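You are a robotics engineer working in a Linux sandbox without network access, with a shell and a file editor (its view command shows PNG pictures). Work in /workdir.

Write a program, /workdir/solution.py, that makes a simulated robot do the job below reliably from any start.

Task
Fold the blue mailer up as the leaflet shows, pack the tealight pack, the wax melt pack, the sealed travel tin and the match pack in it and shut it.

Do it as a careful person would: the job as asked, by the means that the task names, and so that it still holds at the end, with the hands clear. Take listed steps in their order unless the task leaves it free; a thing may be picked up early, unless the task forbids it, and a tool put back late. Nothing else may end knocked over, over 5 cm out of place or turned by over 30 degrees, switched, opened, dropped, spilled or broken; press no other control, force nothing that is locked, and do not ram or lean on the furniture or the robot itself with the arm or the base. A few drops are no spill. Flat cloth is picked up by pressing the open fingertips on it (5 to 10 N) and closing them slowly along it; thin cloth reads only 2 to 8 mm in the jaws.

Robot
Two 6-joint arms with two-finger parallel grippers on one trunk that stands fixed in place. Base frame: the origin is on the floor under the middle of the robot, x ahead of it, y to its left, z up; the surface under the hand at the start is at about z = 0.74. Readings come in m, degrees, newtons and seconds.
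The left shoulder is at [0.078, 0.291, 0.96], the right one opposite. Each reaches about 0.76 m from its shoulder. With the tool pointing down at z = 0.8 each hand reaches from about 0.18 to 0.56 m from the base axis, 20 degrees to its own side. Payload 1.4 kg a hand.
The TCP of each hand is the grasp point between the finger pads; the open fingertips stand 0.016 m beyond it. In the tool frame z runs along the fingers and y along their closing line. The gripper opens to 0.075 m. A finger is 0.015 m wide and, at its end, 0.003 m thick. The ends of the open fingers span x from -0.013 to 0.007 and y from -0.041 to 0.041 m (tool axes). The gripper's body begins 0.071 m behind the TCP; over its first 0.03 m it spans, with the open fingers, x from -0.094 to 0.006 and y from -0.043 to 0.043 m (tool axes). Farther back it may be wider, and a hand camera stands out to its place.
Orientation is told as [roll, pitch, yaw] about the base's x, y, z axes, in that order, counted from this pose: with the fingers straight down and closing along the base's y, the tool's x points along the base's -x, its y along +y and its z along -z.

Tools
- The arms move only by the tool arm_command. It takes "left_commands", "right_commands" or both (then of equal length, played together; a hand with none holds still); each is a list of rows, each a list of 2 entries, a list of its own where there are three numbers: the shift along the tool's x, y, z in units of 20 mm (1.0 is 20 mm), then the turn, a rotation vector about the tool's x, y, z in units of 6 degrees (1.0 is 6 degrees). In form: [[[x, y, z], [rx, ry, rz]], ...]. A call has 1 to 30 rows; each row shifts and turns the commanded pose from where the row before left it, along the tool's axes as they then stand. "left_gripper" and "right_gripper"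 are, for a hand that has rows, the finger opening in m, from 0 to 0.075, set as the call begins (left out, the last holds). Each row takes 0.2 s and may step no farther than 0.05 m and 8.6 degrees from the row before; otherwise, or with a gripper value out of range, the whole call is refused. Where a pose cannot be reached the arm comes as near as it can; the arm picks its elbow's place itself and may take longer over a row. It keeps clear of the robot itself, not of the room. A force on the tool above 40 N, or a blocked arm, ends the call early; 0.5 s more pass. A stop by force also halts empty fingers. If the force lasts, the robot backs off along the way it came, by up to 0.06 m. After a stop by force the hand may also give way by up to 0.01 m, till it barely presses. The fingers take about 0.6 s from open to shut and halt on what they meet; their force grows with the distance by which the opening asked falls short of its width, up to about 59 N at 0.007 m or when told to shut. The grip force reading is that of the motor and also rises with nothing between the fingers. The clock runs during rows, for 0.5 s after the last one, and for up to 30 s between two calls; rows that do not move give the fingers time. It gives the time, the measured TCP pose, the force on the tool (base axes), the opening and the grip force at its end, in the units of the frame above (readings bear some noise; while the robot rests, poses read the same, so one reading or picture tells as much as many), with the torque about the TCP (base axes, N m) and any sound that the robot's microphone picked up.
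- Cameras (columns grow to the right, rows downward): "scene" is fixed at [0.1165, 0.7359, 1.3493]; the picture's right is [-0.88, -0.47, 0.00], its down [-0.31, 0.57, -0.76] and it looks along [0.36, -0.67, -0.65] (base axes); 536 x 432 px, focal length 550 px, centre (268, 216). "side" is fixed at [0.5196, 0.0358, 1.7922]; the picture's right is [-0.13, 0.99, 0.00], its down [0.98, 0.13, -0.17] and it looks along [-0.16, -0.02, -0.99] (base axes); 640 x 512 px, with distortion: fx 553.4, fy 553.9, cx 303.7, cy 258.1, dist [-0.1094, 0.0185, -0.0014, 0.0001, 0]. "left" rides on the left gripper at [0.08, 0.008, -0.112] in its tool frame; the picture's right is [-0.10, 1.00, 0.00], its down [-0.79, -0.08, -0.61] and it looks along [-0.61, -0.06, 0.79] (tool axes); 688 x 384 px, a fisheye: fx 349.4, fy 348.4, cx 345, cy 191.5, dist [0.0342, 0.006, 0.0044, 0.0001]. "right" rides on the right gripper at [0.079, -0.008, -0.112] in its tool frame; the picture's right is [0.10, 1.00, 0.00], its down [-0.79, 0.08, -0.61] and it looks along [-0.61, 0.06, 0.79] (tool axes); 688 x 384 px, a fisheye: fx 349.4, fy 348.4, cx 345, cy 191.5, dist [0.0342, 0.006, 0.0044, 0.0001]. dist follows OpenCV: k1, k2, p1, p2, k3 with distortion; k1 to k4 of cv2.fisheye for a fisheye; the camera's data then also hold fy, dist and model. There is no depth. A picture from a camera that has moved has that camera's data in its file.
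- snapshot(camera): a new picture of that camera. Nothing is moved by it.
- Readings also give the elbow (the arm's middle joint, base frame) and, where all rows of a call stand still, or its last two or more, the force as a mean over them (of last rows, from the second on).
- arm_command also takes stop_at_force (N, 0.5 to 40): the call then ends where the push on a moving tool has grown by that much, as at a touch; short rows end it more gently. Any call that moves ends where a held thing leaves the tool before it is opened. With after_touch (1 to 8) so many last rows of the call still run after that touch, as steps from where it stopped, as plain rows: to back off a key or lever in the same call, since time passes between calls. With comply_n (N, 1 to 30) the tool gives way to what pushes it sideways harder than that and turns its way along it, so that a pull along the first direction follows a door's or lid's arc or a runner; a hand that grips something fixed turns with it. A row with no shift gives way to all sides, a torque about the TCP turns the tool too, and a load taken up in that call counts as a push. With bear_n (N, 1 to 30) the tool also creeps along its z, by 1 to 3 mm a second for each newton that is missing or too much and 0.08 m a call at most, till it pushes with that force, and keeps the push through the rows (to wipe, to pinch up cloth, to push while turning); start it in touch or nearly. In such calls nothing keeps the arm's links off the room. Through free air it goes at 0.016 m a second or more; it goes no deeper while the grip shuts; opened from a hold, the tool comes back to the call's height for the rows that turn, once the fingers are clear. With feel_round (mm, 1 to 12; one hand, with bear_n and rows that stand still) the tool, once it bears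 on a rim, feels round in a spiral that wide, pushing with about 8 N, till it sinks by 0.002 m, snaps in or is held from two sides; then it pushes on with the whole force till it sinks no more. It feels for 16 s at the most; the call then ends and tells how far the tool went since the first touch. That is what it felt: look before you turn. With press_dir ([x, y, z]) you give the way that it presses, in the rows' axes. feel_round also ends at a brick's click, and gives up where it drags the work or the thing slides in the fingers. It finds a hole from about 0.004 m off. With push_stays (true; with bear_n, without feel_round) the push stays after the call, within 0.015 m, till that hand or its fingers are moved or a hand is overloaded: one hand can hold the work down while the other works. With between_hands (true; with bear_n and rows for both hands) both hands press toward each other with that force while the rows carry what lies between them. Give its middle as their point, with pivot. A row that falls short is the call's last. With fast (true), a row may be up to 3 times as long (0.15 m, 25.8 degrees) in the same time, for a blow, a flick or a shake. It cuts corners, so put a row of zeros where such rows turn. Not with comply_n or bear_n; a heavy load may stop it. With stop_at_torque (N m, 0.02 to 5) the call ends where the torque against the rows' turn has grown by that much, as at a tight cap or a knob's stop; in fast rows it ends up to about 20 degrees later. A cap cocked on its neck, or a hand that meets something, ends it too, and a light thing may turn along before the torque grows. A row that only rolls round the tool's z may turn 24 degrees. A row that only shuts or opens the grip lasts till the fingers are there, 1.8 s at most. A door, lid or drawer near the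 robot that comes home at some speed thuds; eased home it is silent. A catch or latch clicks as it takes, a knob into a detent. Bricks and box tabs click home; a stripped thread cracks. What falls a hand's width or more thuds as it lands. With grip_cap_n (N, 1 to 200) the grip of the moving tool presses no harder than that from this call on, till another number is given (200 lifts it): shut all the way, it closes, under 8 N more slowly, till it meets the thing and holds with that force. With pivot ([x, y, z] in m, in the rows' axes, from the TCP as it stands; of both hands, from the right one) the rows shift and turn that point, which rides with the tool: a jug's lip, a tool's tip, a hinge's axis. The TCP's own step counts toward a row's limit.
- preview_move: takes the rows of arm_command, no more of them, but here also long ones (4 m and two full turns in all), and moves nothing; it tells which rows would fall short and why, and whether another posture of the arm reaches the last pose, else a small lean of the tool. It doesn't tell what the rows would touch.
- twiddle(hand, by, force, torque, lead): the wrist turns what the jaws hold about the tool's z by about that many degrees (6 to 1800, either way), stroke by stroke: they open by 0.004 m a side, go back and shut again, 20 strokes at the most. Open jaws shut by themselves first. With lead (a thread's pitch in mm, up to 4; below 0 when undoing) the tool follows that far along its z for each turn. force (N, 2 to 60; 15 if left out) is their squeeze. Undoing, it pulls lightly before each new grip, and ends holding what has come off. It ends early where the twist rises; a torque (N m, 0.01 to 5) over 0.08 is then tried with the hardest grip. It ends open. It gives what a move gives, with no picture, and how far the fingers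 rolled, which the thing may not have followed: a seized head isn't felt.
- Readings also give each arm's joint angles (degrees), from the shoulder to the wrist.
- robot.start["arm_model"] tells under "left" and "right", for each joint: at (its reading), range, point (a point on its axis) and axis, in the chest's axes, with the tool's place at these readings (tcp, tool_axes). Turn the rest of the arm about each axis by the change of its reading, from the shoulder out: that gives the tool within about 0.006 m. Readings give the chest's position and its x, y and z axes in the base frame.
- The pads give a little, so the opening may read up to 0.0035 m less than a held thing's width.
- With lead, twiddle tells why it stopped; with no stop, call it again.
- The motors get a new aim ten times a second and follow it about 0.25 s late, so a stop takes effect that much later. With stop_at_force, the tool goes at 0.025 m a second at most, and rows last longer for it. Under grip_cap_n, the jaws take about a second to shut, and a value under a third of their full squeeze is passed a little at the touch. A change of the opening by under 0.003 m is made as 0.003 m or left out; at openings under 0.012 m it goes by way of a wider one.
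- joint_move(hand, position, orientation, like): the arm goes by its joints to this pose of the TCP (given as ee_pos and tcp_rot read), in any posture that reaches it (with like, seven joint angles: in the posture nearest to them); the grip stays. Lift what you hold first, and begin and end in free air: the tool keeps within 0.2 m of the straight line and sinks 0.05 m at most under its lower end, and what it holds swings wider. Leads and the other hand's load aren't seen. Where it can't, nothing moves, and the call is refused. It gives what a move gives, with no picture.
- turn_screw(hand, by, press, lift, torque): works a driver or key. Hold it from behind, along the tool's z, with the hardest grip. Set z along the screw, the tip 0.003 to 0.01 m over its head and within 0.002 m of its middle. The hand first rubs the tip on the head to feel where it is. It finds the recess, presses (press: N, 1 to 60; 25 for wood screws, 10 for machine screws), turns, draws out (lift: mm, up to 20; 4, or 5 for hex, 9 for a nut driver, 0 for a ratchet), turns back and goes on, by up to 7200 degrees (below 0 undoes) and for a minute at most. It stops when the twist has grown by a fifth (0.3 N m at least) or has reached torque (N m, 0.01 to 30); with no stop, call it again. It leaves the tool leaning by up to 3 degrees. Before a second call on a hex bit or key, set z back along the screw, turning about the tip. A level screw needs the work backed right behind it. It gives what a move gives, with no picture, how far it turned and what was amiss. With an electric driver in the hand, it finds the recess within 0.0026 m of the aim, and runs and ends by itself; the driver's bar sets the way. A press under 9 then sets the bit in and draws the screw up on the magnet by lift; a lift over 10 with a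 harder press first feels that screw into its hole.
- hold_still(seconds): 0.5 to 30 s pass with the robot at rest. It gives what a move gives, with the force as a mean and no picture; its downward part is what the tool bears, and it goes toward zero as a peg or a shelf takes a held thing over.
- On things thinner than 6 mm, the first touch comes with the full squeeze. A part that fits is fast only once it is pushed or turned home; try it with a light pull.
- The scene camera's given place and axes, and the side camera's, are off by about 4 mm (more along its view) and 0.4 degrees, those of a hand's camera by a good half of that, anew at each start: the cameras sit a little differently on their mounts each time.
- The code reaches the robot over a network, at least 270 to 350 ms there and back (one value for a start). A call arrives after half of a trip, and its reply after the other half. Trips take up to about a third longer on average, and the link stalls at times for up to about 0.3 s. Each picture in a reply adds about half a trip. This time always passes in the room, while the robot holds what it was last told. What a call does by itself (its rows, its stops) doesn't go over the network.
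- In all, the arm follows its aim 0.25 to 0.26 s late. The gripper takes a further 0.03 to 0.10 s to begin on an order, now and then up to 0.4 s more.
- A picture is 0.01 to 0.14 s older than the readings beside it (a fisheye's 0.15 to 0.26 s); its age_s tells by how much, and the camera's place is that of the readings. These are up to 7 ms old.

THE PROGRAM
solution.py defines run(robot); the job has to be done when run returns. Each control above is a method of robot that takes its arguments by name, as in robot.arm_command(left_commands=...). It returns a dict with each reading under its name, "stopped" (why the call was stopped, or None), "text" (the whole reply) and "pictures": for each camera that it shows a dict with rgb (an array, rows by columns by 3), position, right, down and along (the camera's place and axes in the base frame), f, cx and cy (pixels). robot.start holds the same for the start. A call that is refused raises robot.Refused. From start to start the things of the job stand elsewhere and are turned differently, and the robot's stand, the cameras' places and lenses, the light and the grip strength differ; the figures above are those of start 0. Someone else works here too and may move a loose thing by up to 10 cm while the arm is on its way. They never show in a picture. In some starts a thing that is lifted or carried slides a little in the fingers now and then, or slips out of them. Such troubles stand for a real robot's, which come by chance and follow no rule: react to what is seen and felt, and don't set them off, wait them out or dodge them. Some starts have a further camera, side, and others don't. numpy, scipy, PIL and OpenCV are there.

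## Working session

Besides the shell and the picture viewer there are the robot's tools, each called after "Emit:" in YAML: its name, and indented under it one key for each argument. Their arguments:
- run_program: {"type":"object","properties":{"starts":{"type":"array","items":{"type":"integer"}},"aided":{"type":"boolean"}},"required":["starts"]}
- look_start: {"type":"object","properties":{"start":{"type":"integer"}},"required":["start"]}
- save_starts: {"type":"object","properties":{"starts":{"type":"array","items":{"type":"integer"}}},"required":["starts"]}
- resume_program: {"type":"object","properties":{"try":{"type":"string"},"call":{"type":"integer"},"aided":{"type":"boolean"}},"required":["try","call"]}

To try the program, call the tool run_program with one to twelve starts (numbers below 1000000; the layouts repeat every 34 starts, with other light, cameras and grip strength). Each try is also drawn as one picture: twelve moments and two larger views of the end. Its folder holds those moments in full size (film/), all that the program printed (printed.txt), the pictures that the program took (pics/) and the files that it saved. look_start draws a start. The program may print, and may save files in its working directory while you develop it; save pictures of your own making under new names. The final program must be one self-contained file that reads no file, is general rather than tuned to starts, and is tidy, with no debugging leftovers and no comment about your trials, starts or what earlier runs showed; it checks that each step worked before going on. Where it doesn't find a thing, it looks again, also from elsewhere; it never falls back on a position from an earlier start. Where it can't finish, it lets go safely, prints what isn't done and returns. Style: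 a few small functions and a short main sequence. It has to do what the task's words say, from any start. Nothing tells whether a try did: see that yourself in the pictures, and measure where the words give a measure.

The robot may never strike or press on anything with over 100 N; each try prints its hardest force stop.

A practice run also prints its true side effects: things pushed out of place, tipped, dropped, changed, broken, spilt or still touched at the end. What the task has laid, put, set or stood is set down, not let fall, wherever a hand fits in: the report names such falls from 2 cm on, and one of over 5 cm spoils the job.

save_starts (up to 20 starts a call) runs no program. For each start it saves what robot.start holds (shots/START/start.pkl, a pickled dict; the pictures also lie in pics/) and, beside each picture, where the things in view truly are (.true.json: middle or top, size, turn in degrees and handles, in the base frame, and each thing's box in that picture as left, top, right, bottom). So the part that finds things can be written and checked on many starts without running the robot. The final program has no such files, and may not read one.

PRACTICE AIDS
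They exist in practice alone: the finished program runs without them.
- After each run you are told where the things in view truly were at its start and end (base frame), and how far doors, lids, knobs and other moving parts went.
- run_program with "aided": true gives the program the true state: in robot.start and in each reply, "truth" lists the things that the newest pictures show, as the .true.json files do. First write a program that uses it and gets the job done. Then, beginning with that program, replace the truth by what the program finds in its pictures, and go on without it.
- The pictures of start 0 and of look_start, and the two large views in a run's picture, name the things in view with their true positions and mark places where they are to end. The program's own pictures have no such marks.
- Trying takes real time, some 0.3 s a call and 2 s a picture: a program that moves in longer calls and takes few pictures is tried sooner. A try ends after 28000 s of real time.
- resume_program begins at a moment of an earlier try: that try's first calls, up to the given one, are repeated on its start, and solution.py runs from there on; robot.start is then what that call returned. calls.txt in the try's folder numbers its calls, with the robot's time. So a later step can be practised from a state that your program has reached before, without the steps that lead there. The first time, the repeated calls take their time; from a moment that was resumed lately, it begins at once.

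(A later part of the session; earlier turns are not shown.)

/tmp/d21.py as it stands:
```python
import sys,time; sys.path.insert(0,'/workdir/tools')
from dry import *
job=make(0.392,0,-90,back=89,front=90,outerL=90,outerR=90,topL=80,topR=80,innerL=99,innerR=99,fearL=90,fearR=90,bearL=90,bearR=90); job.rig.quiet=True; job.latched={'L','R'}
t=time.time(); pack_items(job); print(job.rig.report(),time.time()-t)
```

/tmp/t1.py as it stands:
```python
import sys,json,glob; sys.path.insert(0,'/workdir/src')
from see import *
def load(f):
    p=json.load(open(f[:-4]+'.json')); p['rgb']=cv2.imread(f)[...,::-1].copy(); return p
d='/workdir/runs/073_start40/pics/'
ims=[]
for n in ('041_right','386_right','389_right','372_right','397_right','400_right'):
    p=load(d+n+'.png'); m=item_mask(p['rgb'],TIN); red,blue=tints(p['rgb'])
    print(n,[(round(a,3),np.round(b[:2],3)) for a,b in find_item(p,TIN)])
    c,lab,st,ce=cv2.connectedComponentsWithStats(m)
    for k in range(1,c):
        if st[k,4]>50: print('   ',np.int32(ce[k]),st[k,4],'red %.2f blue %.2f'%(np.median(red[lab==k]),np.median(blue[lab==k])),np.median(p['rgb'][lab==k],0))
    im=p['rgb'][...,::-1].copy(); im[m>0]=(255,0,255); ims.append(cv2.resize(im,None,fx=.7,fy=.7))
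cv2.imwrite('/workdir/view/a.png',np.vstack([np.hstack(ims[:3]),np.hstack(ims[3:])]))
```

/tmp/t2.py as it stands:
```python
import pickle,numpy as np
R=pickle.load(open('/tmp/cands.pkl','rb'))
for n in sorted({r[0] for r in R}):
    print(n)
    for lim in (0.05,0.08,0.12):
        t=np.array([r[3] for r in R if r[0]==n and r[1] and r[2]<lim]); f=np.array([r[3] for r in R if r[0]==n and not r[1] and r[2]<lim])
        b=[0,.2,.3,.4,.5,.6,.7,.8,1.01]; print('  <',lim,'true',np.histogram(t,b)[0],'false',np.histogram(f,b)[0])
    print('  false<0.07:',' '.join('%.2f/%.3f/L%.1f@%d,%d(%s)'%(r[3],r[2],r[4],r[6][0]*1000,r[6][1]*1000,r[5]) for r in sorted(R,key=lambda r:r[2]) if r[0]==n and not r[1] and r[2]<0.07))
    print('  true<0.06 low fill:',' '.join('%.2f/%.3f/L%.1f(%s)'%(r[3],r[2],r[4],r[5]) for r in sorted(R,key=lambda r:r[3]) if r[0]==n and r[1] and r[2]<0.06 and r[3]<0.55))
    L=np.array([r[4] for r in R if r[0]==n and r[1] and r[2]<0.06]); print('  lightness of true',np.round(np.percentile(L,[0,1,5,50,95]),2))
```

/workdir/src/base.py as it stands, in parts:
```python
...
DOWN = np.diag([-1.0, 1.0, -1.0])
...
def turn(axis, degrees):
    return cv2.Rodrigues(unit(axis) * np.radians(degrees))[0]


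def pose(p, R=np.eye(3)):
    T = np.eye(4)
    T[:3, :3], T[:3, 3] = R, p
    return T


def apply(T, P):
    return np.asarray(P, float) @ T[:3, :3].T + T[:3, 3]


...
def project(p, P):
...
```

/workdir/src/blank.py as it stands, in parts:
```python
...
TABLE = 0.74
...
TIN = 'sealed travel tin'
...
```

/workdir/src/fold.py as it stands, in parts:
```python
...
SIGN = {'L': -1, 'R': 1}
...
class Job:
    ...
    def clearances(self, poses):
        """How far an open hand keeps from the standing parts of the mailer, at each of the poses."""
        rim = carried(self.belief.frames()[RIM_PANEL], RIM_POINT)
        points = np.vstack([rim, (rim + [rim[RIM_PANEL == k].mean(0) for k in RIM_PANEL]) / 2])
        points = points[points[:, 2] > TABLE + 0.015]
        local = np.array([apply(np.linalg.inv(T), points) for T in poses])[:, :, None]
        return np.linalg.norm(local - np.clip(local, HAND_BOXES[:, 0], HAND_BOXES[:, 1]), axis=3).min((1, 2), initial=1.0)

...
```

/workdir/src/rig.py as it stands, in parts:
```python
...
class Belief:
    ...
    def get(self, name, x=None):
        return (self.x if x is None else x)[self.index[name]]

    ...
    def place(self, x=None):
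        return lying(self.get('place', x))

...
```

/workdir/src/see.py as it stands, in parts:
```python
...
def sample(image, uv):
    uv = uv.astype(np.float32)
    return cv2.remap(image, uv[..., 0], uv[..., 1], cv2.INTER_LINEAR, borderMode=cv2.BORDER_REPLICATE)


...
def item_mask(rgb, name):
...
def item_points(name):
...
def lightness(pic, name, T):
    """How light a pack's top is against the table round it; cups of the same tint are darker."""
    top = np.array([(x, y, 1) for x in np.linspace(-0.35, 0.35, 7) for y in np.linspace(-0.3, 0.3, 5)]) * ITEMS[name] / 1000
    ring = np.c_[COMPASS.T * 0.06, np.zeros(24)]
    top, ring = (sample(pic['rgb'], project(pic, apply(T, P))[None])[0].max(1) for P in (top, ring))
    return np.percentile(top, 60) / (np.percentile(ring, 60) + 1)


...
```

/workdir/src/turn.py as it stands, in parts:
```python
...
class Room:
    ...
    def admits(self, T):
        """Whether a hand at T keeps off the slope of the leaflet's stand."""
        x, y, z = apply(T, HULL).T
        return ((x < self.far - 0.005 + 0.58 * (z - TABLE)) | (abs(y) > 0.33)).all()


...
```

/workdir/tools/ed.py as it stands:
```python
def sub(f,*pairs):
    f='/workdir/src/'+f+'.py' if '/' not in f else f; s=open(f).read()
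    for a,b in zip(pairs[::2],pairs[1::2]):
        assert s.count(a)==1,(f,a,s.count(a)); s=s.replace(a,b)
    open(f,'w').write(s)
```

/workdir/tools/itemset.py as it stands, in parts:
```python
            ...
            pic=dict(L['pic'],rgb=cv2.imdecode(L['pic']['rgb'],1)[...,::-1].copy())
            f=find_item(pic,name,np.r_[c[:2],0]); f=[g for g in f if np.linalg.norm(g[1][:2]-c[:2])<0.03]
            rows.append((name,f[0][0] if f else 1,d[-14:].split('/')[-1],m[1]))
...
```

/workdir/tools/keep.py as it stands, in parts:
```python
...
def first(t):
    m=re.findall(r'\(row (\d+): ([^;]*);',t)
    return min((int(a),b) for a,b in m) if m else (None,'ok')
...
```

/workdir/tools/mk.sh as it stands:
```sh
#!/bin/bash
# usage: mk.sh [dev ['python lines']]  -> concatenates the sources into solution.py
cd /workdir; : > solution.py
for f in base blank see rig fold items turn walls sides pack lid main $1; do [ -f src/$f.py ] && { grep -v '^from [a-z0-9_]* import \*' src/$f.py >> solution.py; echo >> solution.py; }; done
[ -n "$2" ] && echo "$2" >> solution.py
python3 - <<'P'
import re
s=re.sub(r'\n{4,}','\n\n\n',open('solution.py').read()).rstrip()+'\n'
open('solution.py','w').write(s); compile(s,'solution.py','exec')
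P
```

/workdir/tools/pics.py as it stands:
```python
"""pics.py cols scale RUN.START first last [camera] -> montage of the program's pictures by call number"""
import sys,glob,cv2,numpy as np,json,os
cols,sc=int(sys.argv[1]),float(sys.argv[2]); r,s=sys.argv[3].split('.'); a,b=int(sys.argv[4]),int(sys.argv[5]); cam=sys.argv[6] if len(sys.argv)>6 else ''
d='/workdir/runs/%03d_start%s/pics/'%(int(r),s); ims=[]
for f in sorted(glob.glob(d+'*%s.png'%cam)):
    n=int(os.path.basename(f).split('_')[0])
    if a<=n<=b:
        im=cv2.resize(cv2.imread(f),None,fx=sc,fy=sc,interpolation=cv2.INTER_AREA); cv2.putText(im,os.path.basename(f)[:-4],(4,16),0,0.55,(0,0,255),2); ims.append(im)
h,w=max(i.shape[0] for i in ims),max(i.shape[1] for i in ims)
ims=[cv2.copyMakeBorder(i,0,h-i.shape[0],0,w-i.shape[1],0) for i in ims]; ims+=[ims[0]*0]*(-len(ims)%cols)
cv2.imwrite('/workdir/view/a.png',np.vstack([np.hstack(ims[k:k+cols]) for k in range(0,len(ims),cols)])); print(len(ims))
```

```bash
cd /workdir; python3 - <<'E'
import sys; sys.path.insert(0,'tools')
from ed import sub
sub('see',"""def find_item(pic, name, known=None, floor=TABLE):
    \"\"\"Fits an item's outline to each patch of its colour. Gives (misfit, place) for each, the best first.
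    Only near its known place may it be dark, as in the hand's shadow.\"\"\"
    count, labels, stats, centres = cv2.connectedComponentsWithStats(item_mask(pic['rgb'], name))
    points, found = item_points(name), []
""","""def looks_right(pic, mask, name, place, known):
    \"\"\"Tells an item from shadows and cups of its tint. Only near its known place may a pack be dark, as in the hand's shadow.\"\"\"
    light = lightness(pic, name, lying(place))
    if name == TIN:
        top = apply(lying(place), item_points(name)[1::2] * (0.8, 0.8, 1))
        return light * sample(mask, project(pic, top)[None]).mean() > 0.42
    return light > 0.93 or (known is not None and np.linalg.norm(place[:2] - known[:2]) < 0.04)


def find_item(pic, name, known=None):
    \"\"\"Fits an item's outline to each patch of its colour. Gives (misfit, place) for each.\"\"\"
    mask, points, found = item_mask(pic['rgb'], name), item_points(name), []
    count, labels, stats, centres = cv2.connectedComponentsWithStats(mask)
""","centres[k], floor + 0.012)","centres[k], TABLE + 0.012)","abs(centre[1]) < 0.65","abs(centre[1]) < 0.6",
"apply(lying(place, floor), points)","apply(lying(place), points)",
"""        if name == TIN or (known is not None and np.linalg.norm(fit.x[:2] - known[:2]) < 0.04) or lightness(pic, name, lying(fit.x, floor)) > 0.93:
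""","""        if looks_right(pic, mask, name, fit.x, known):
""","    return sorted(found, key=lambda f: f[0])\n","    return found\n",
"""def lying(place, z=TABLE):
    return pose([place[0], place[1], z],""","""def lying(place):
    return pose([place[0], place[1], TABLE],""",
"How light a pack's top is against the table round it; cups of the same tint are darker.","How light an item's top is against the table round it.")
sub('items',"""        fits = [fit for pic in pics for fit in find_item(pic, name, job.items.get(name))]
        if fits and min(fit[0] for fit in fits) < limit:
            job.items[name] = min(fits, key=lambda fit: fit[0])[1]
""","""        known = job.items.get(name)
        fits = [fit for pic in pics for fit in find_item(pic, name, known) if fit[0] < limit]
        if fits:
            job.items[name] = min(fits, key=lambda fit: fit[0] + (0 if known is None else 0.3 * np.linalg.norm(fit[1][:2] - known[:2])))[1]
""",
"""    options = [(skew, *lean) for skew in skews for lean in leans]
    options.sort(key=lambda o: abs(o[1]) + 3 * abs(o[2]) + (name != TIN) * 1.5 * min(abs(o[0]), 10 + abs(o[0] - 90)))
    for skew, lean, tilt in options:
        spin = (SIGN[side] * np.degrees(place[2] * (name != TIN)) + 30 * (name == TIN) + skew + 60) % 180 - 60
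        R = turn(Z, SIGN[side] * spin) @ turn(Y, lean) @ turn(X, tilt) @ DOWN
        T = pose(np.array([*place[:2], TABLE + 0.011 + 0.0004 * abs(tilt)]) - 0.008 * R[:, 2], R)
        way = T, T @ pose(-0.07 * Z)
        if job.room.admits(T) and all(map(job.rig.hands[side].reaches, way)) and job.clearances(way).min() > margin:
            return T, length if skew > 60 else width / np.cos(np.radians(skew * (name != TIN)))
""","""    others, options = neighbours(job, name), []
    for skew, (lean, tilt) in product(skews, leans):
        askew = skew * (name != TIN)
        spin = ((30 if name == TIN else SIGN[side] * np.degrees(place[2])) + skew + 60) % 180 - 60
        R = turn(Z, SIGN[side] * spin) @ turn(Y, lean) @ turn(X, tilt) @ DOWN
        T = pose(np.array([*place[:2], TABLE + 0.011 + 0.0004 * abs(tilt)]) - 0.008 * R[:, 2], R)
        span = length if askew > 60 else width / np.cos(np.radians(askew))
        crowded = gap(apply(T, np.outer((-1, 1), (span / 2000 + 0.018) * Y))[:, :2], others) < 0.02
        options.append((abs(lean) + 3 * abs(tilt) + 1.5 * min(abs(askew), 10 + abs(askew - 90)) + 30 * crowded, T, span))
    for _, T, span in sorted(options, key=lambda option: option[0]):
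        way = T, T @ pose(-0.07 * Z)
        if job.room.admits(T) and all(map(job.rig.hands[side].reaches, way)) and job.clearances(way).min() > margin:
            return T, span
""",
"""def footprint(name, place):
    return apply(lying(place), item_points(name))[::2, :2]


def gap(points, others):
    return np.linalg.norm(points[:, None] - others[None], axis=2).min()


""","",
"def grasp_of(","""def footprint(name, place):
    return apply(lying(place), item_points(name))[::2, :2]


def neighbours(job, name):
    return np.vstack([footprint(other, place) for other, place in job.items.items() if other != name])


def gap(points, others):
    return np.linalg.norm(points[:, None] - others[None], axis=2).min()


def grasp_of(""",
"    others = np.vstack([footprint(other, place) for other, place in job.items.items() if other != name])\n","    others = neighbours(job, name)\n")
sub('base',"from contextlib import suppress\n","from contextlib import suppress\nfrom itertools import product\n")
E
grep -n 'lying(.*, ' src/*.py | grep -v 'apply(lying' | head; grep -n 'lying([^()]*,[^()]*)' src/*.py tools/*.py| head; sed -i 's/f=find_item(pic,name,np.r_\[c\[:2\],0\]);/f=sorted(find_item(pic,name,np.r_[c[:2],0]),key=lambda g:g[0]);/' tools/itemset.py; python3 tools/cands.py '06?' '07?' >/dev/null; python3 /tmp/t2.py | cut -c1-900; python3 /tmp/t1.py | grep right; python3 /tmp/d21.py
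```

```text
src/items.py:86:            return lying(before + change) @ np.linalg.inv(lying(before)) @ grasp[0], grasp[1]
src/items.py:163:        goals = (lying(spot + [0, 0, half]) @ np.linalg.inv(held) for spot in free_spots(job, name, busy) for half in (0, np.pi))
src/rig.py:44:        return lying(self.get('place', x))
src/items.py:163:        goals = (lying(spot + [0, 0, half]) @ np.linalg.inv(held) for spot in free_spots(job, name, busy) for half in (0, np.pi))
tools/inbox.py:16:                p=apply(np.linalg.inv(lying([*m['centre'][:2],a])),T[n]['centre'])*1000
match pack
  < 0.05 true [  0   0   0   0   1   1   4 428] false [0 0 0 0 0 0 0 5]
  < 0.08 true [  0   0   0   0   1   2  13 441] false [ 0  0  0  0  0  0  0 13]
  < 0.12 true [  0   0   0   1   6  18  15 444] false [ 0  0  1  0  0  0  1 59]
  false<0.07: 1.00/0.009/L2.3@417,22(066.8:130) 1.00/0.010/L2.2@416,22(066.8:132) 1.00/0.011/L2.2@417,24(066.8:128) 1.00/0.011/L2.3@418,24(066.8:134) 1.00/0.021/L1.2@431,-229(061.18:24)
  true<0.06 low fill: 
  lightness of true [0.69 0.99 1.   1.21 1.33]
sealed travel tin
  < 0.05 true [  0   0   0   0   2   4  14 344] false [0 0 0 0 0 0 0 1]
  < 0.08 true [  0   0   1   2   6   4  17 344] false [0 0 0 1 1 1 1 1]
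  < 0.12 true [  0   7   4   2  12   8  18 344] false [0 0 0 1 2 3 5 3]
  false<0.07: 0.92/0.016/L1.3@429,60(066.7:129) 0.54/0.050/L0.9@279,-481(069.27:16) 0.67/0.067/L0.6@244,32(063.2:88)
  true<0.06 low fill: 0.42/0.054/L1.7(068.19:188) 0.42/0.055/L1.6(068.19:190) 0.50/0.049/L1.7(068.19:165) 0.54/0.050/L1.8(068.19:199)
  lightness of true [0.67 0.72 0.74 0.88 1.36]
tealight pack
  < 0.05 true [  0   0   0   0   0   1   4 296] false [0 0 0 0 0 0 0 0]
  < 0.08 true [  0   0   0   0   0   3   6 298] false [0 0 0 0 0 0 0 0]
  < 0.12 true [  0   1   0   0   6   3   6 299] false [0 0 0 0 0 0 0 0]
  false<0.07: 
  true<0.06 low fill: 
  lightness of true [0.83 0.85 0.89 1.09 1.19]
wax melt pack
  < 0.05 true [  0   0   1   0   0   0   5 356] false [0 0 0 0 0 0 0 0]
  < 0.08 true [  0   0   3   4   1   0   9 367] false [0 0 0 0 0 0 0 0]
  < 0.12 true [  0   1   5   4   9   1  14 372] false [0 0 0 0 0 0 0 0]
  false<0.07: 
  true<0.06 low fill: 0.38/0.047/L0.3(063.2:53) 0.54/0.058/L0.2(068.2:94)
  lightness of true [0.24 0.68 0.84 1.12 1.24]
041_right []
386_right [(np.float64(0.036), array([ 0.429, -0.432]))]
389_right [(np.float64(0.059), array([ 0.43, -0.43]))]
372_right [(np.float64(0.031), array([ 0.195, -0.138]))]
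397_right []
400_right [(np.float64(0.03), array([ 0.428, -0.428]))]
pick:98.stand=0 pack_item:41.stand=7 2.984118938446045
```

```bash
cd /workdir; for d in runs/073_start*; do echo "$d $(grep joint_move $d/calls.txt | awk '{printf "%s@%s ",$1,$2}')"; done; grep -v 'arm_command$\|snapshot$\|hold_still$\|joint_move$' runs/073_start52/calls.txt | head; ls runs/073_start52/film
```

```text
runs/073_start34 
runs/073_start35 
runs/073_start36 
runs/073_start37 
runs/073_start38 
runs/073_start39 
runs/073_start40 383@676.6 385@678.7 425@733.3 427@735.3 453@770.9 455@773.0 481@808.7 483@810.8 
runs/073_start41 
runs/073_start42 
runs/073_start43 
runs/073_start51 
runs/073_start52 110@203.8 112@208.1 
00_0s.png
01_69s.png
02_151s.png
03_295s.png
04_421s.png
05_529s.png
06_607s.png
07_743s.png
08_854s.png
09_896s.png
10_956s.png
11_1009s.png
```

```bash
cd /workdir; sed -n 92,125p runs/073_start52/calls.txt | awk '{printf "%s:%s:%s ", $1,$2,substr($4,1,4)}'; echo; python3 tools/pics.py 3 0.75 73.52 88 125
```

```text
92:170.8:arm_ 93:172.5:arm_ 94:174.2:arm_ 95:174.5:snap 96:176.9:arm_ 97:178.1:arm_ 98:181.3:arm_ 99:181.7:snap 100:182.2:snap 101:182.8:snap 102:186.2:arm_ 103:187.7:arm_ 104:189.4:arm_ 105:192.9:arm_ 106:194.4:arm_ 107:196.1:arm_ 108:199.6:arm_ 109:202.7:arm_ 110:203.8:join 111:206.8:arm_ 112:208.1:join 113:208.5:snap 114:209.0:snap 115:209.7:snap 116:210.2:snap 117:212.5:arm_ 118:215.6:arm_ 119:215.9:snap 120:216.5:snap 121:217.1:snap 122:221.6:arm_ 123:224.6:arm_ 124:227.7:arm_ 125:230.4:arm_ 
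9
```

View /workdir/view/a.png

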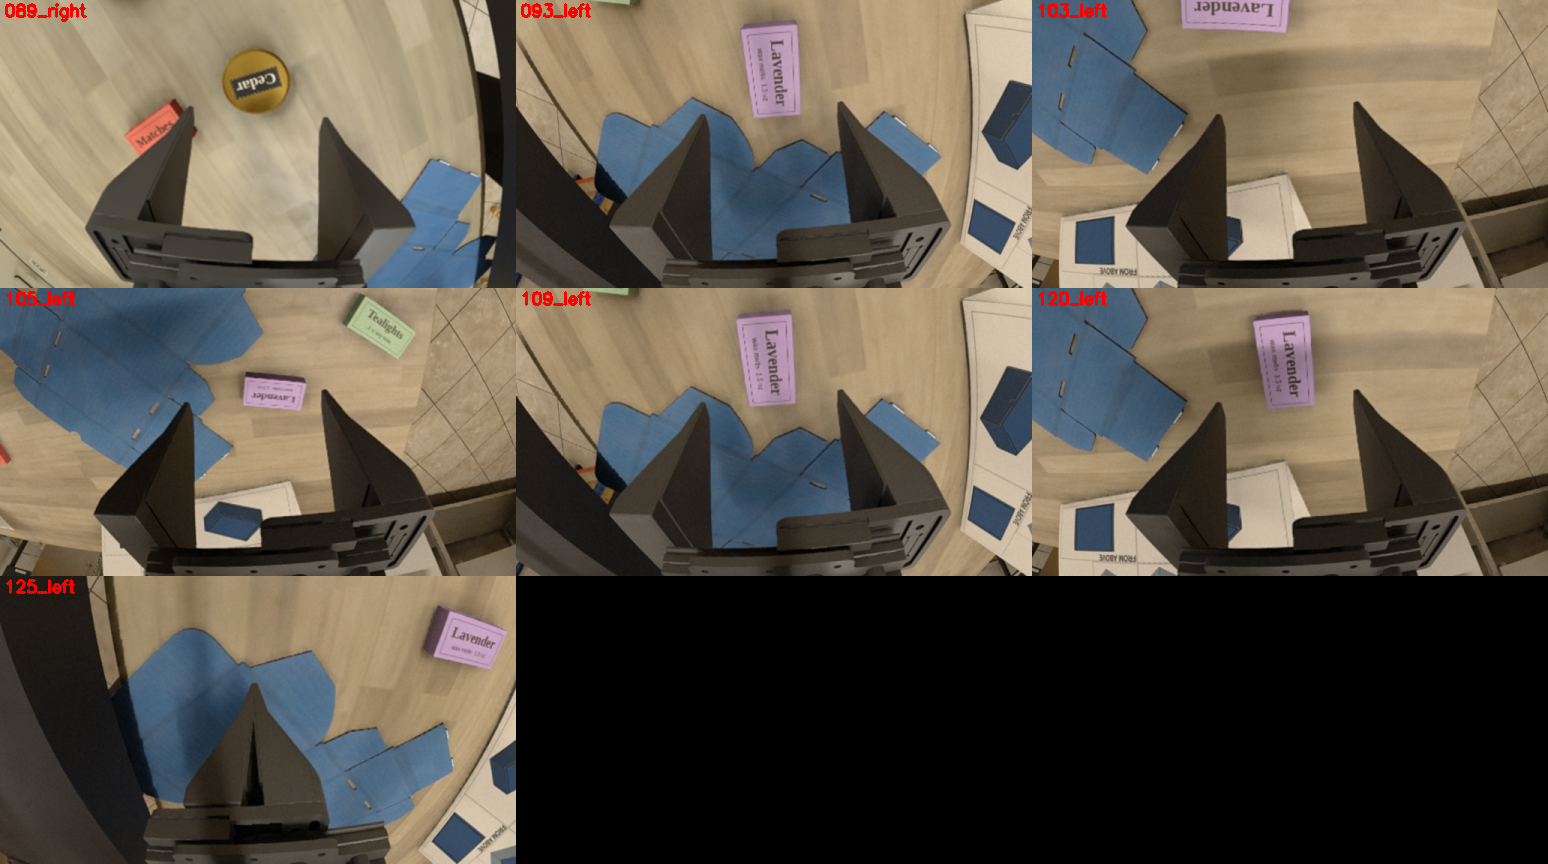

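```bash
cd /workdir; python3 tools/pics.py 3 0.75 73.52 125 150; python3 - <<'E'
import json,glob
for f in sorted(glob.glob('/workdir/runs/073_start52/pics/12[5-7]*.json')): print(f[-16:],json.load(open(f))['position'])
E
```

```text
12
cs/125_left.json [0.2587, 0.3616, 0.9285]
s/126_right.json [0.4062, -0.1218, 0.9266]
s/127_scene.json [0.1106, -1.2528, 1.7606]
```

View /workdir/view/a.png

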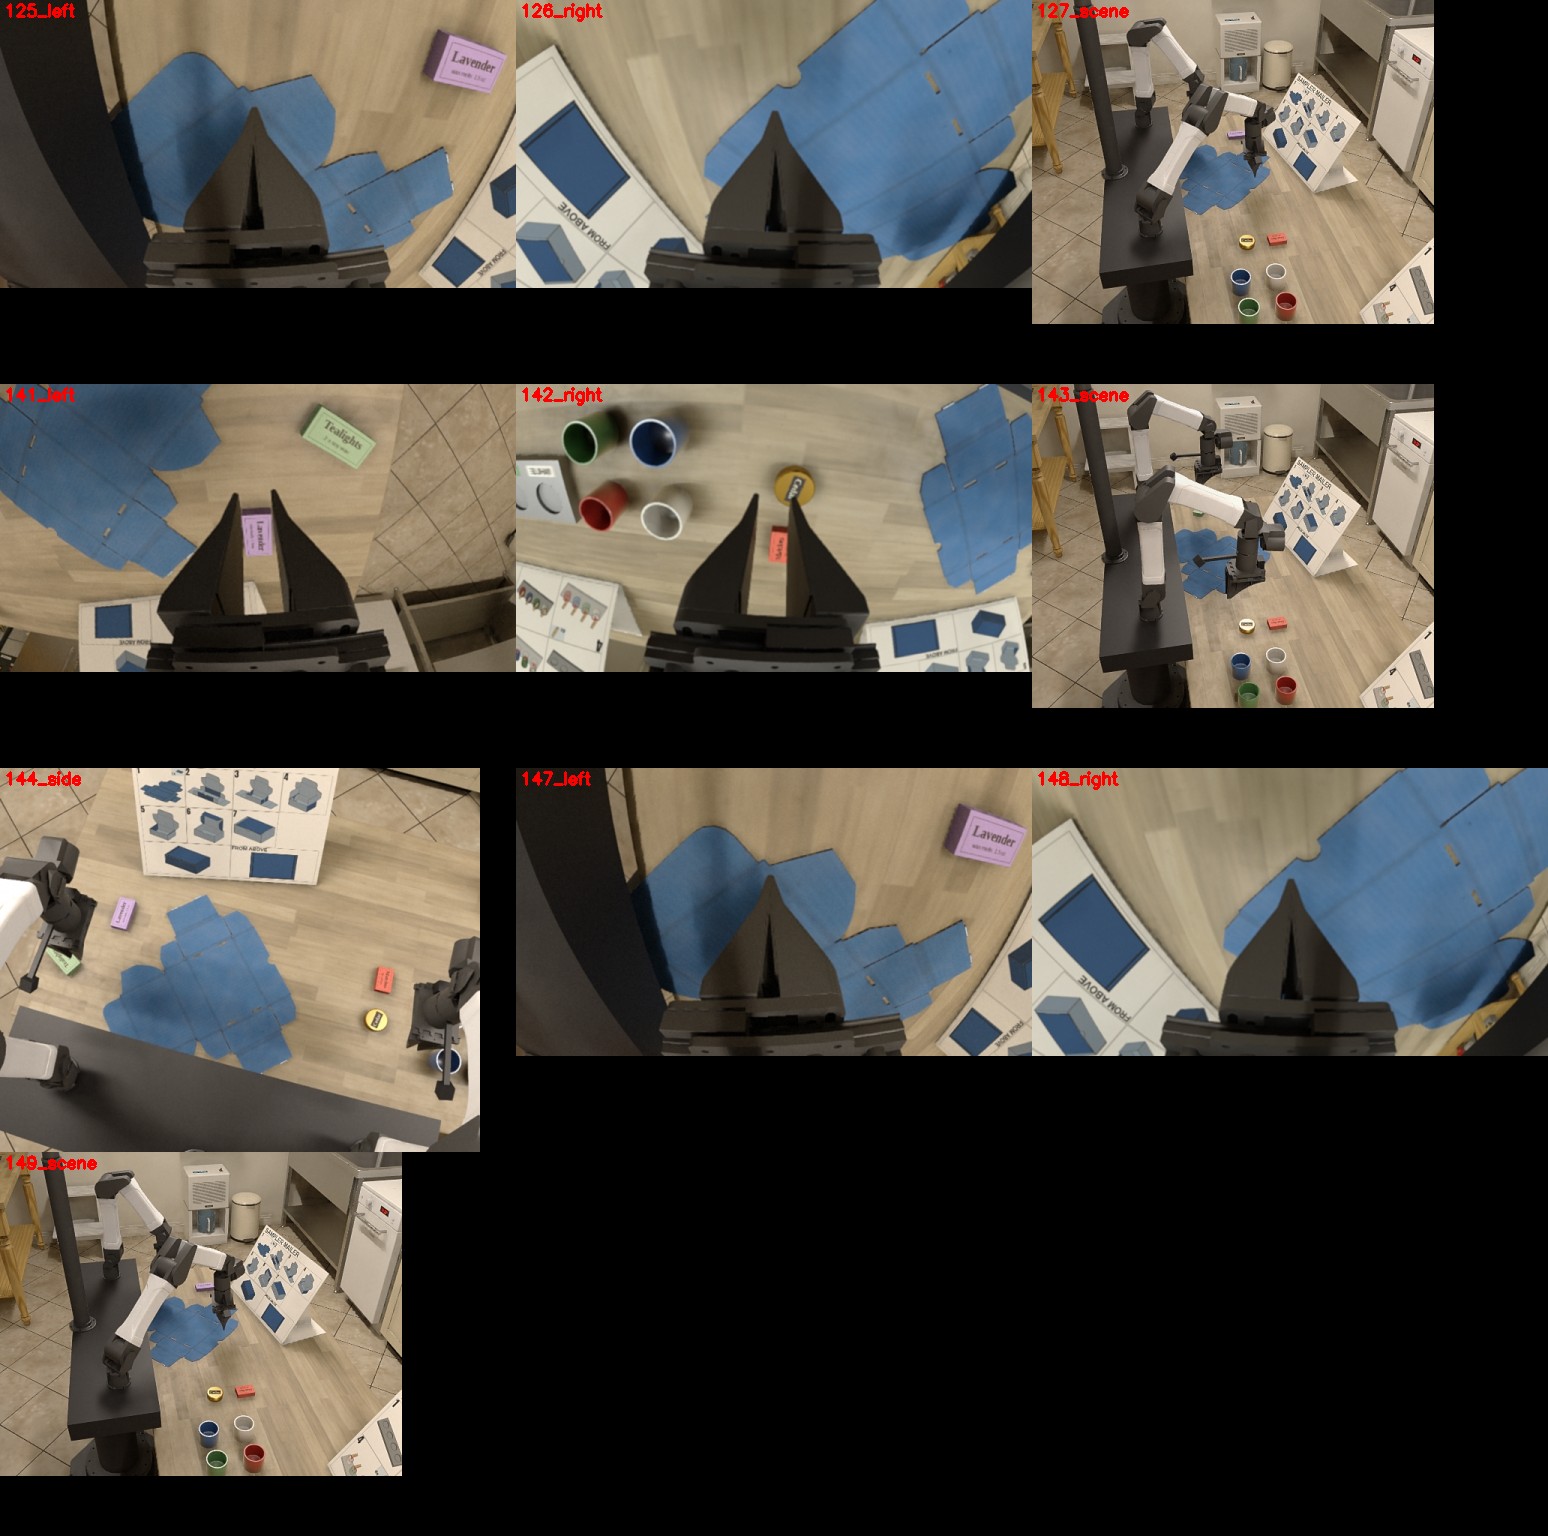

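```bash
cd /workdir; tools/mk.sh dev 'DEV.retry=True'; cp -r src old/src_074
```

```text
(no output)
```

Emit:
run_program:
  starts: [52,40,44,45,46,47,48,49,50,53,54,55]
  aided: true

```text
start 52: the program ran to its end; ended at 937 s after 505 calls; force stops 0; side effects: none; picture: runs/074_start52/film.png
truly, at the start (base frame, m): blue mailer middle [0.344, 0.045, 0.741], turned 42.0 degrees; tealight pack middle [0.3, 0.426, 0.749], turned 59.0 degrees; blue mailer inside top [0.342, 0.048, 0.743], turned 42.0 degrees; wax melt pack middle [0.381, 0.293, 0.749], turned -101.0 degrees; sealed travel tin middle [0.248, -0.209, 0.75], turned -7.0 degrees; match pack middle [0.458, -0.222, 0.748], turned -156.0 degrees; blue mailer left front ear middle [0.316, -0.097, 0.741], turned to -0.0 degrees (shut 90.0, open 0.0); blue mailer right lid wing middle [0.304, 0.245, 0.741], turned to 0.0 degrees (shut 90.0, open 0.0); blue mailer left outer wall middle [0.253, -0.037, 0.741], turned to -0.0 degrees (shut 90.0, open 0.0); blue mailer right back ear middle [0.373, 0.187, 0.741], turned to 0.0 degrees (shut 90.0, open 0.0); blue mailer left wall top middle [0.229, -0.058, 0.741], turned to 0.0 degrees (shut 90.0, open 0.0); blue mailer front wall middle [0.403, -0.02, 0.741], turned to 0.0 degrees (shut 90.0, open 0.0); blue mailer left inner wall middle [0.205, -0.08, 0.741], turned to 0.0 degrees (shut 90.0, open 0.0); blue mailer lid middle [0.228, 0.175, 0.741], turned to -0.0 degrees (shut 90.0, open 0.0); blue mailer back wall middle [0.286, 0.111, 0.741], turned to -0.0 degrees (shut 90.0, open 0.0); blue mailer tuck flap middle [0.173, 0.237, 0.741], turned to -0.0 degrees (shut 90.0, open 0.0)
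truly, at the end (base frame, m): blue votive cup middle [0.29, -0.46, 0.766], turned -90.0 degrees; white votive cup middle [0.39, -0.46, 0.766], turned -90.0 degrees; blue mailer left wall top middle [0.422, 0.104, 0.8], turned to 80.2 degrees (shut 90.0, open 0.0); green votive cup middle [0.29, -0.56, 0.766], turned -90.0 degrees; blue mailer left outer wall middle [0.422, 0.107, 0.771], turned to 89.6 degrees (shut 90.0, open 0.0); blue mailer right wall top middle [0.421, -0.077, 0.8], turned to 82.2 degrees (shut 90.0, open 0.0); blue mailer left inner wall middle [0.422, 0.1, 0.772], turned to 99.0 degrees (shut 90.0, open 0.0); red votive cup middle [0.39, -0.56, 0.766], turned -90.0 degrees; blue mailer right outer wall middle [0.421, -0.08, 0.771], turned to 89.6 degrees (shut 90.0, open 0.0); blue mailer right inner wall middle [0.421, -0.073, 0.772], turned to 97.0 degrees (shut 90.0, open 0.0); blue mailer right lid wing middle [0.421, -0.068, 0.776], turned to 90.9 degrees (shut 90.0, open 0.0); blue mailer front wall middle [0.362, 0.014, 0.77], turned to 89.1 degrees (shut 90.0, open 0.0); blue mailer tuck flap middle [0.365, 0.014, 0.769], turned to 88.6 degrees (shut 90.0, open 0.0); blue mailer lid middle [0.422, 0.013, 0.797], turned to 91.0 degrees (shut 90.0, open 0.0); blue mailer back wall middle [0.48, 0.013, 0.771], turned to 91.3 degrees (shut 90.0, open 0.0)
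truly, parts that move: blue mailer left front ear turns from 90 (shut) to 0 (open) degrees: -0 at the start, -24.3 to 166.5 on the way, 89.5 at the end; blue mailer right lid wing turns from 90 (shut) to 0 (open) degrees: 0 at the start, 0 to 172 on the way, 90.9 at the end; blue mailer left outer wall turns from 90 (shut) to 0 (open) degrees: -0 at the start, -0 to 90.6 on the way, 89.6 at the end; blue mailer right back ear turns from 90 (shut) to 0 (open) degrees: 0 at the start, -37.4 to 172 on the way, 89.5 at the end; blue mailer left wall top turns from 90 (shut) to 0 (open) degrees: 0 at the start, 0 to 98.3 on the way, 80.2 at the end; blue mailer front wall turns from 90 (shut) to 0 (open) degrees: 0 at the start, 0 to 145.5 on the way, 89.1 at the end; blue mailer left inner wall turns from 90 (shut) to 0 (open) degrees: 0 at the start, 0 to 111.5 on the way, 99 at the end; blue mailer lid turns from 90 (shut) to 0 (open) degrees: -0 at the start, -11.5 to 91 on the way, 91 at the end
END 932.0

start 40: the program ran to its end; ended at 899 s after 520 calls; force stops 0; side effects: none; picture: runs/074_start40/film.png
truly, at the start (base frame, m): blue mailer middle [0.387, 0.045, 0.741], turned 32.0 degrees; tealight pack middle [0.316, 0.408, 0.749], turned -76.0 degrees; blue mailer inside top [0.385, 0.049, 0.743], turned 32.0 degrees; wax melt pack middle [0.457, 0.42, 0.749], turned 178.0 degrees; sealed travel tin middle [0.224, -0.147, 0.75], turned 100.0 degrees; match pack middle [0.429, -0.24, 0.748], turned -46.0 degrees; blue mailer lid middle [0.295, 0.194, 0.741], turned to -0.0 degrees (shut 90.0, open 0.0); blue mailer left wall top middle [0.256, -0.036, 0.741], turned to 0.0 degrees (shut 90.0, open 0.0); blue mailer right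 lid wing middle [0.382, 0.249, 0.741], turned to 0.0 degrees (shut 90.0, open 0.0); blue mailer left outer wall middle [0.283, -0.019, 0.741], turned to -0.0 degrees (shut 90.0, open 0.0); blue mailer left inner wall middle [0.229, -0.053, 0.741], turned to 0.0 degrees (shut 90.0, open 0.0); blue mailer tuck flap middle [0.252, 0.264, 0.741], turned to -0.0 degrees (shut 90.0, open 0.0); blue mailer left front ear middle [0.334, -0.089, 0.741], turned to -0.0 degrees (shut 90.0, open 0.0); blue mailer back wall middle [0.341, 0.12, 0.741], turned to -0.0 degrees (shut 90.0, open 0.0); blue mailer left back ear middle [0.243, 0.058, 0.741], turned to 0.0 degrees (shut 90.0, open 0.0); blue mailer right back ear middle [0.44, 0.18, 0.741], turned to 0.0 degrees (shut 90.0, open 0.0)
truly, at the end (base frame, m): blue votive cup middle [0.29, -0.41, 0.766], turned -90.0 degrees; white votive cup middle [0.39, -0.41, 0.766], turned -90.0 degrees; green votive cup middle [0.29, -0.51, 0.766], turned -90.0 degrees; red votive cup middle [0.39, -0.51, 0.766], turned -90.0 degrees; blue mailer left wall top middle [0.435, 0.091, 0.8], turned to 80.6 degrees (shut 90.0, open 0.0); blue mailer right wall top middle [0.435, -0.089, 0.8], turned to 82.3 degrees (shut 90.0, open 0.0); blue mailer left outer wall middle [0.435, 0.095, 0.771], turned to 89.6 degrees (shut 90.0, open 0.0); blue mailer left inner wall middle [0.435, 0.087, 0.772], turned to 98.5 degrees (shut 90.0, open 0.0); blue mailer left lid wing middle [0.436, 0.082, 0.776], turned to 92.1 degrees (shut 90.0, open 0.0); blue mailer right outer wall middle [0.435, -0.092, 0.771], turned to 89.6 degrees (shut 90.0, open 0.0); blue mailer right inner wall middle [0.435, -0.085, 0.772], turned to 96.9 degrees (shut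 90.0, open 0.0); blue mailer front wall middle [0.376, 0.001, 0.77], turned to 89.4 degrees (shut 90.0, open 0.0); blue mailer tuck flap middle [0.379, 0.001, 0.769], turned to 88.0 degrees (shut 90.0, open 0.0); blue mailer lid middle [0.436, 0.001, 0.797], turned to 91.5 degrees (shut 90.0, open 0.0); blue mailer back wall middle [0.494, 0.001, 0.771], turned to 90.8 degrees (shut 90.0, open 0.0)
truly, parts that move: blue mailer lid turns from 90 (shut) to 0 (open) degrees: -0 at the start, -10.7 to 91.5 on the way, 91.5 at the end; blue mailer left wall top turns from 90 (shut) to 0 (open) degrees: 0 at the start, 0 to 98.9 on the way, 80.6 at the end; blue mailer right lid wing turns from 90 (shut) to 0 (open) degrees: 0 at the start, 0 to 172 on the way, 92.2 at the end; blue mailer left outer wall turns from 90 (shut) to 0 (open) degrees: -0 at the start, -0 to 90.6 on the way, 89.6 at the end; blue mailer left inner wall turns from 90 (shut) to 0 (open) degrees: 0 at the start, 0 to 111.8 on the way, 98.5 at the end; blue mailer tuck flap turns from 90 (shut) to 0 (open) degrees: -0 at the start, -0.4 to 122.3 on the way, 88 at the end; blue mailer left front ear turns from 90 (shut) to 0 (open) degrees: -0 at the start, -28.5 to 166.3 on the way, 89.5 at the end; blue mailer back wall turns from 90 (shut) to 0 (open) degrees: -0 at the start, -0 to 148 on the way, 90.8 at the end
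retry at 865 c499: the lid does not stay shut
END 895.1

start 44: the program ran to its end; ended at 870 s after 494 calls; force stops 0; side effects: none; picture: runs/074_start44/film.png
truly, at the start (base frame, m): blue mailer middle [0.482, 0.005, 0.741], turned -178.0 degrees; tealight pack middle [0.348, 0.245, 0.749], turned 92.0 degrees; blue mailer inside top [0.483, 0.001, 0.743], turned -178.0 degrees; wax melt pack middle [0.483, 0.232, 0.749], turned -17.0 degrees; sealed travel tin middle [0.334, -0.394, 0.75], turned 42.0 degrees; match pack middle [0.428, -0.357, 0.748], turned 165.0 degrees; blue mailer right inner wall middle [0.296, -0.002, 0.741], turned to 0.0 degrees (shut 90.0, open 0.0); blue mailer right wall top middle [0.328, -0.001, 0.741], turned to 0.0 degrees (shut 90.0, open 0.0); blue mailer right front ear middle [0.363, 0.087, 0.741], turned to -0.0 degrees (shut 90.0, open 0.0); blue mailer right outer wall middle [0.36, 0.0, 0.741], turned to -0.0 degrees (shut 90.0, open 0.0); blue mailer right lid wing middle [0.386, -0.174, 0.741], turned to 0.0 degrees (shut 90.0, open 0.0); blue mailer right back ear middle [0.37, -0.086, 0.741], turned to 0.0 degrees (shut 90.0, open 0.0); blue mailer front wall middle [0.479, 0.093, 0.741], turned to 0.0 degrees (shut 90.0, open 0.0); blue mailer lid middle [0.49, -0.169, 0.741], turned to -0.0 degrees (shut 90.0, open 0.0); blue mailer back wall middle [0.486, -0.083, 0.741], turned to -0.0 degrees (shut 90.0, open 0.0); blue mailer tuck flap middle [0.493, -0.252, 0.741], turned to -0.0 degrees (shut 90.0, open 0.0)
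truly, at the end (base frame, m): blue mailer left wall top middle [0.424, 0.103, 0.8], turned to 80.1 degrees (shut 90.0, open 0.0); blue votive cup middle [0.39, -0.56, 0.766], turned -90.0 degrees; blue mailer right wall top middle [0.413, -0.077, 0.8], turned to 80.5 degrees (shut 90.0, open 0.0); blue mailer left outer wall middle [0.424, 0.106, 0.771], turned to 89.6 degrees (shut 90.0, open 0.0); blue mailer left inner wall middle [0.424, 0.099, 0.772], turned to 99.1 degrees (shut 90.0, open 0.0); blue mailer right outer wall middle [0.412, -0.081, 0.771], turned to 89.6 degrees (shut 90.0, open 0.0); blue mailer right inner wall middle [0.413, -0.074, 0.772], turned to 98.7 degrees (shut 90.0, open 0.0); white votive cup middle [0.49, -0.56, 0.766], turned -90.0 degrees; blue mailer front wall middle [0.359, 0.016, 0.77], turned to 89.2 degrees (shut 90.0, open 0.0); blue mailer lid middle [0.419, 0.013, 0.797], turned to 91.1 degrees (shut 90.0, open 0.0); green votive cup middle [0.39, -0.66, 0.766], turned -90.0 degrees; blue mailer back wall middle [0.477, 0.009, 0.771], turned to 91.2 degrees (shut 90.0, open 0.0); red votive cup middle [0.49, -0.66, 0.766], turned -90.0 degrees
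truly, parts that move: blue mailer right inner wall turns from 90 (shut) to 0 (open) degrees: 0 at the start, 0 to 107.7 on the way, 98.7 at the end; blue mailer right wall top turns from 90 (shut) to 0 (open) degrees: 0 at the start, 0 to 99 on the way, 80.5 at the end; blue mailer right front ear turns from 90 (shut) to 0 (open) degrees: -0 at the start, -27.9 to 166.3 on the way, 89.5 at the end; blue mailer right outer wall turns from 90 (shut) to 0 (open) degrees: -0 at the start, -0 to 90.6 on the way, 89.6 at the end; blue mailer right lid wing turns from 90 (shut) to 0 (open) degrees: 0 at the start, 0 to 172 on the way, 91.6 at the end; blue mailer right back ear turns from 90 (shut) to 0 (open) degrees: 0 at the start, -48.5 to 171.4 on the way, 89.6 at the end; blue mailer front wall turns from 90 (shut) to 0 (open) degrees: 0 at the start, 0 to 147 on the way, 89.2 at the end; blue mailer lid turns from 90 (shut) to 0 (open) degrees: -0 at the start, -16.2 to 91.1 on the way, 91.1 at the end
END 865.1

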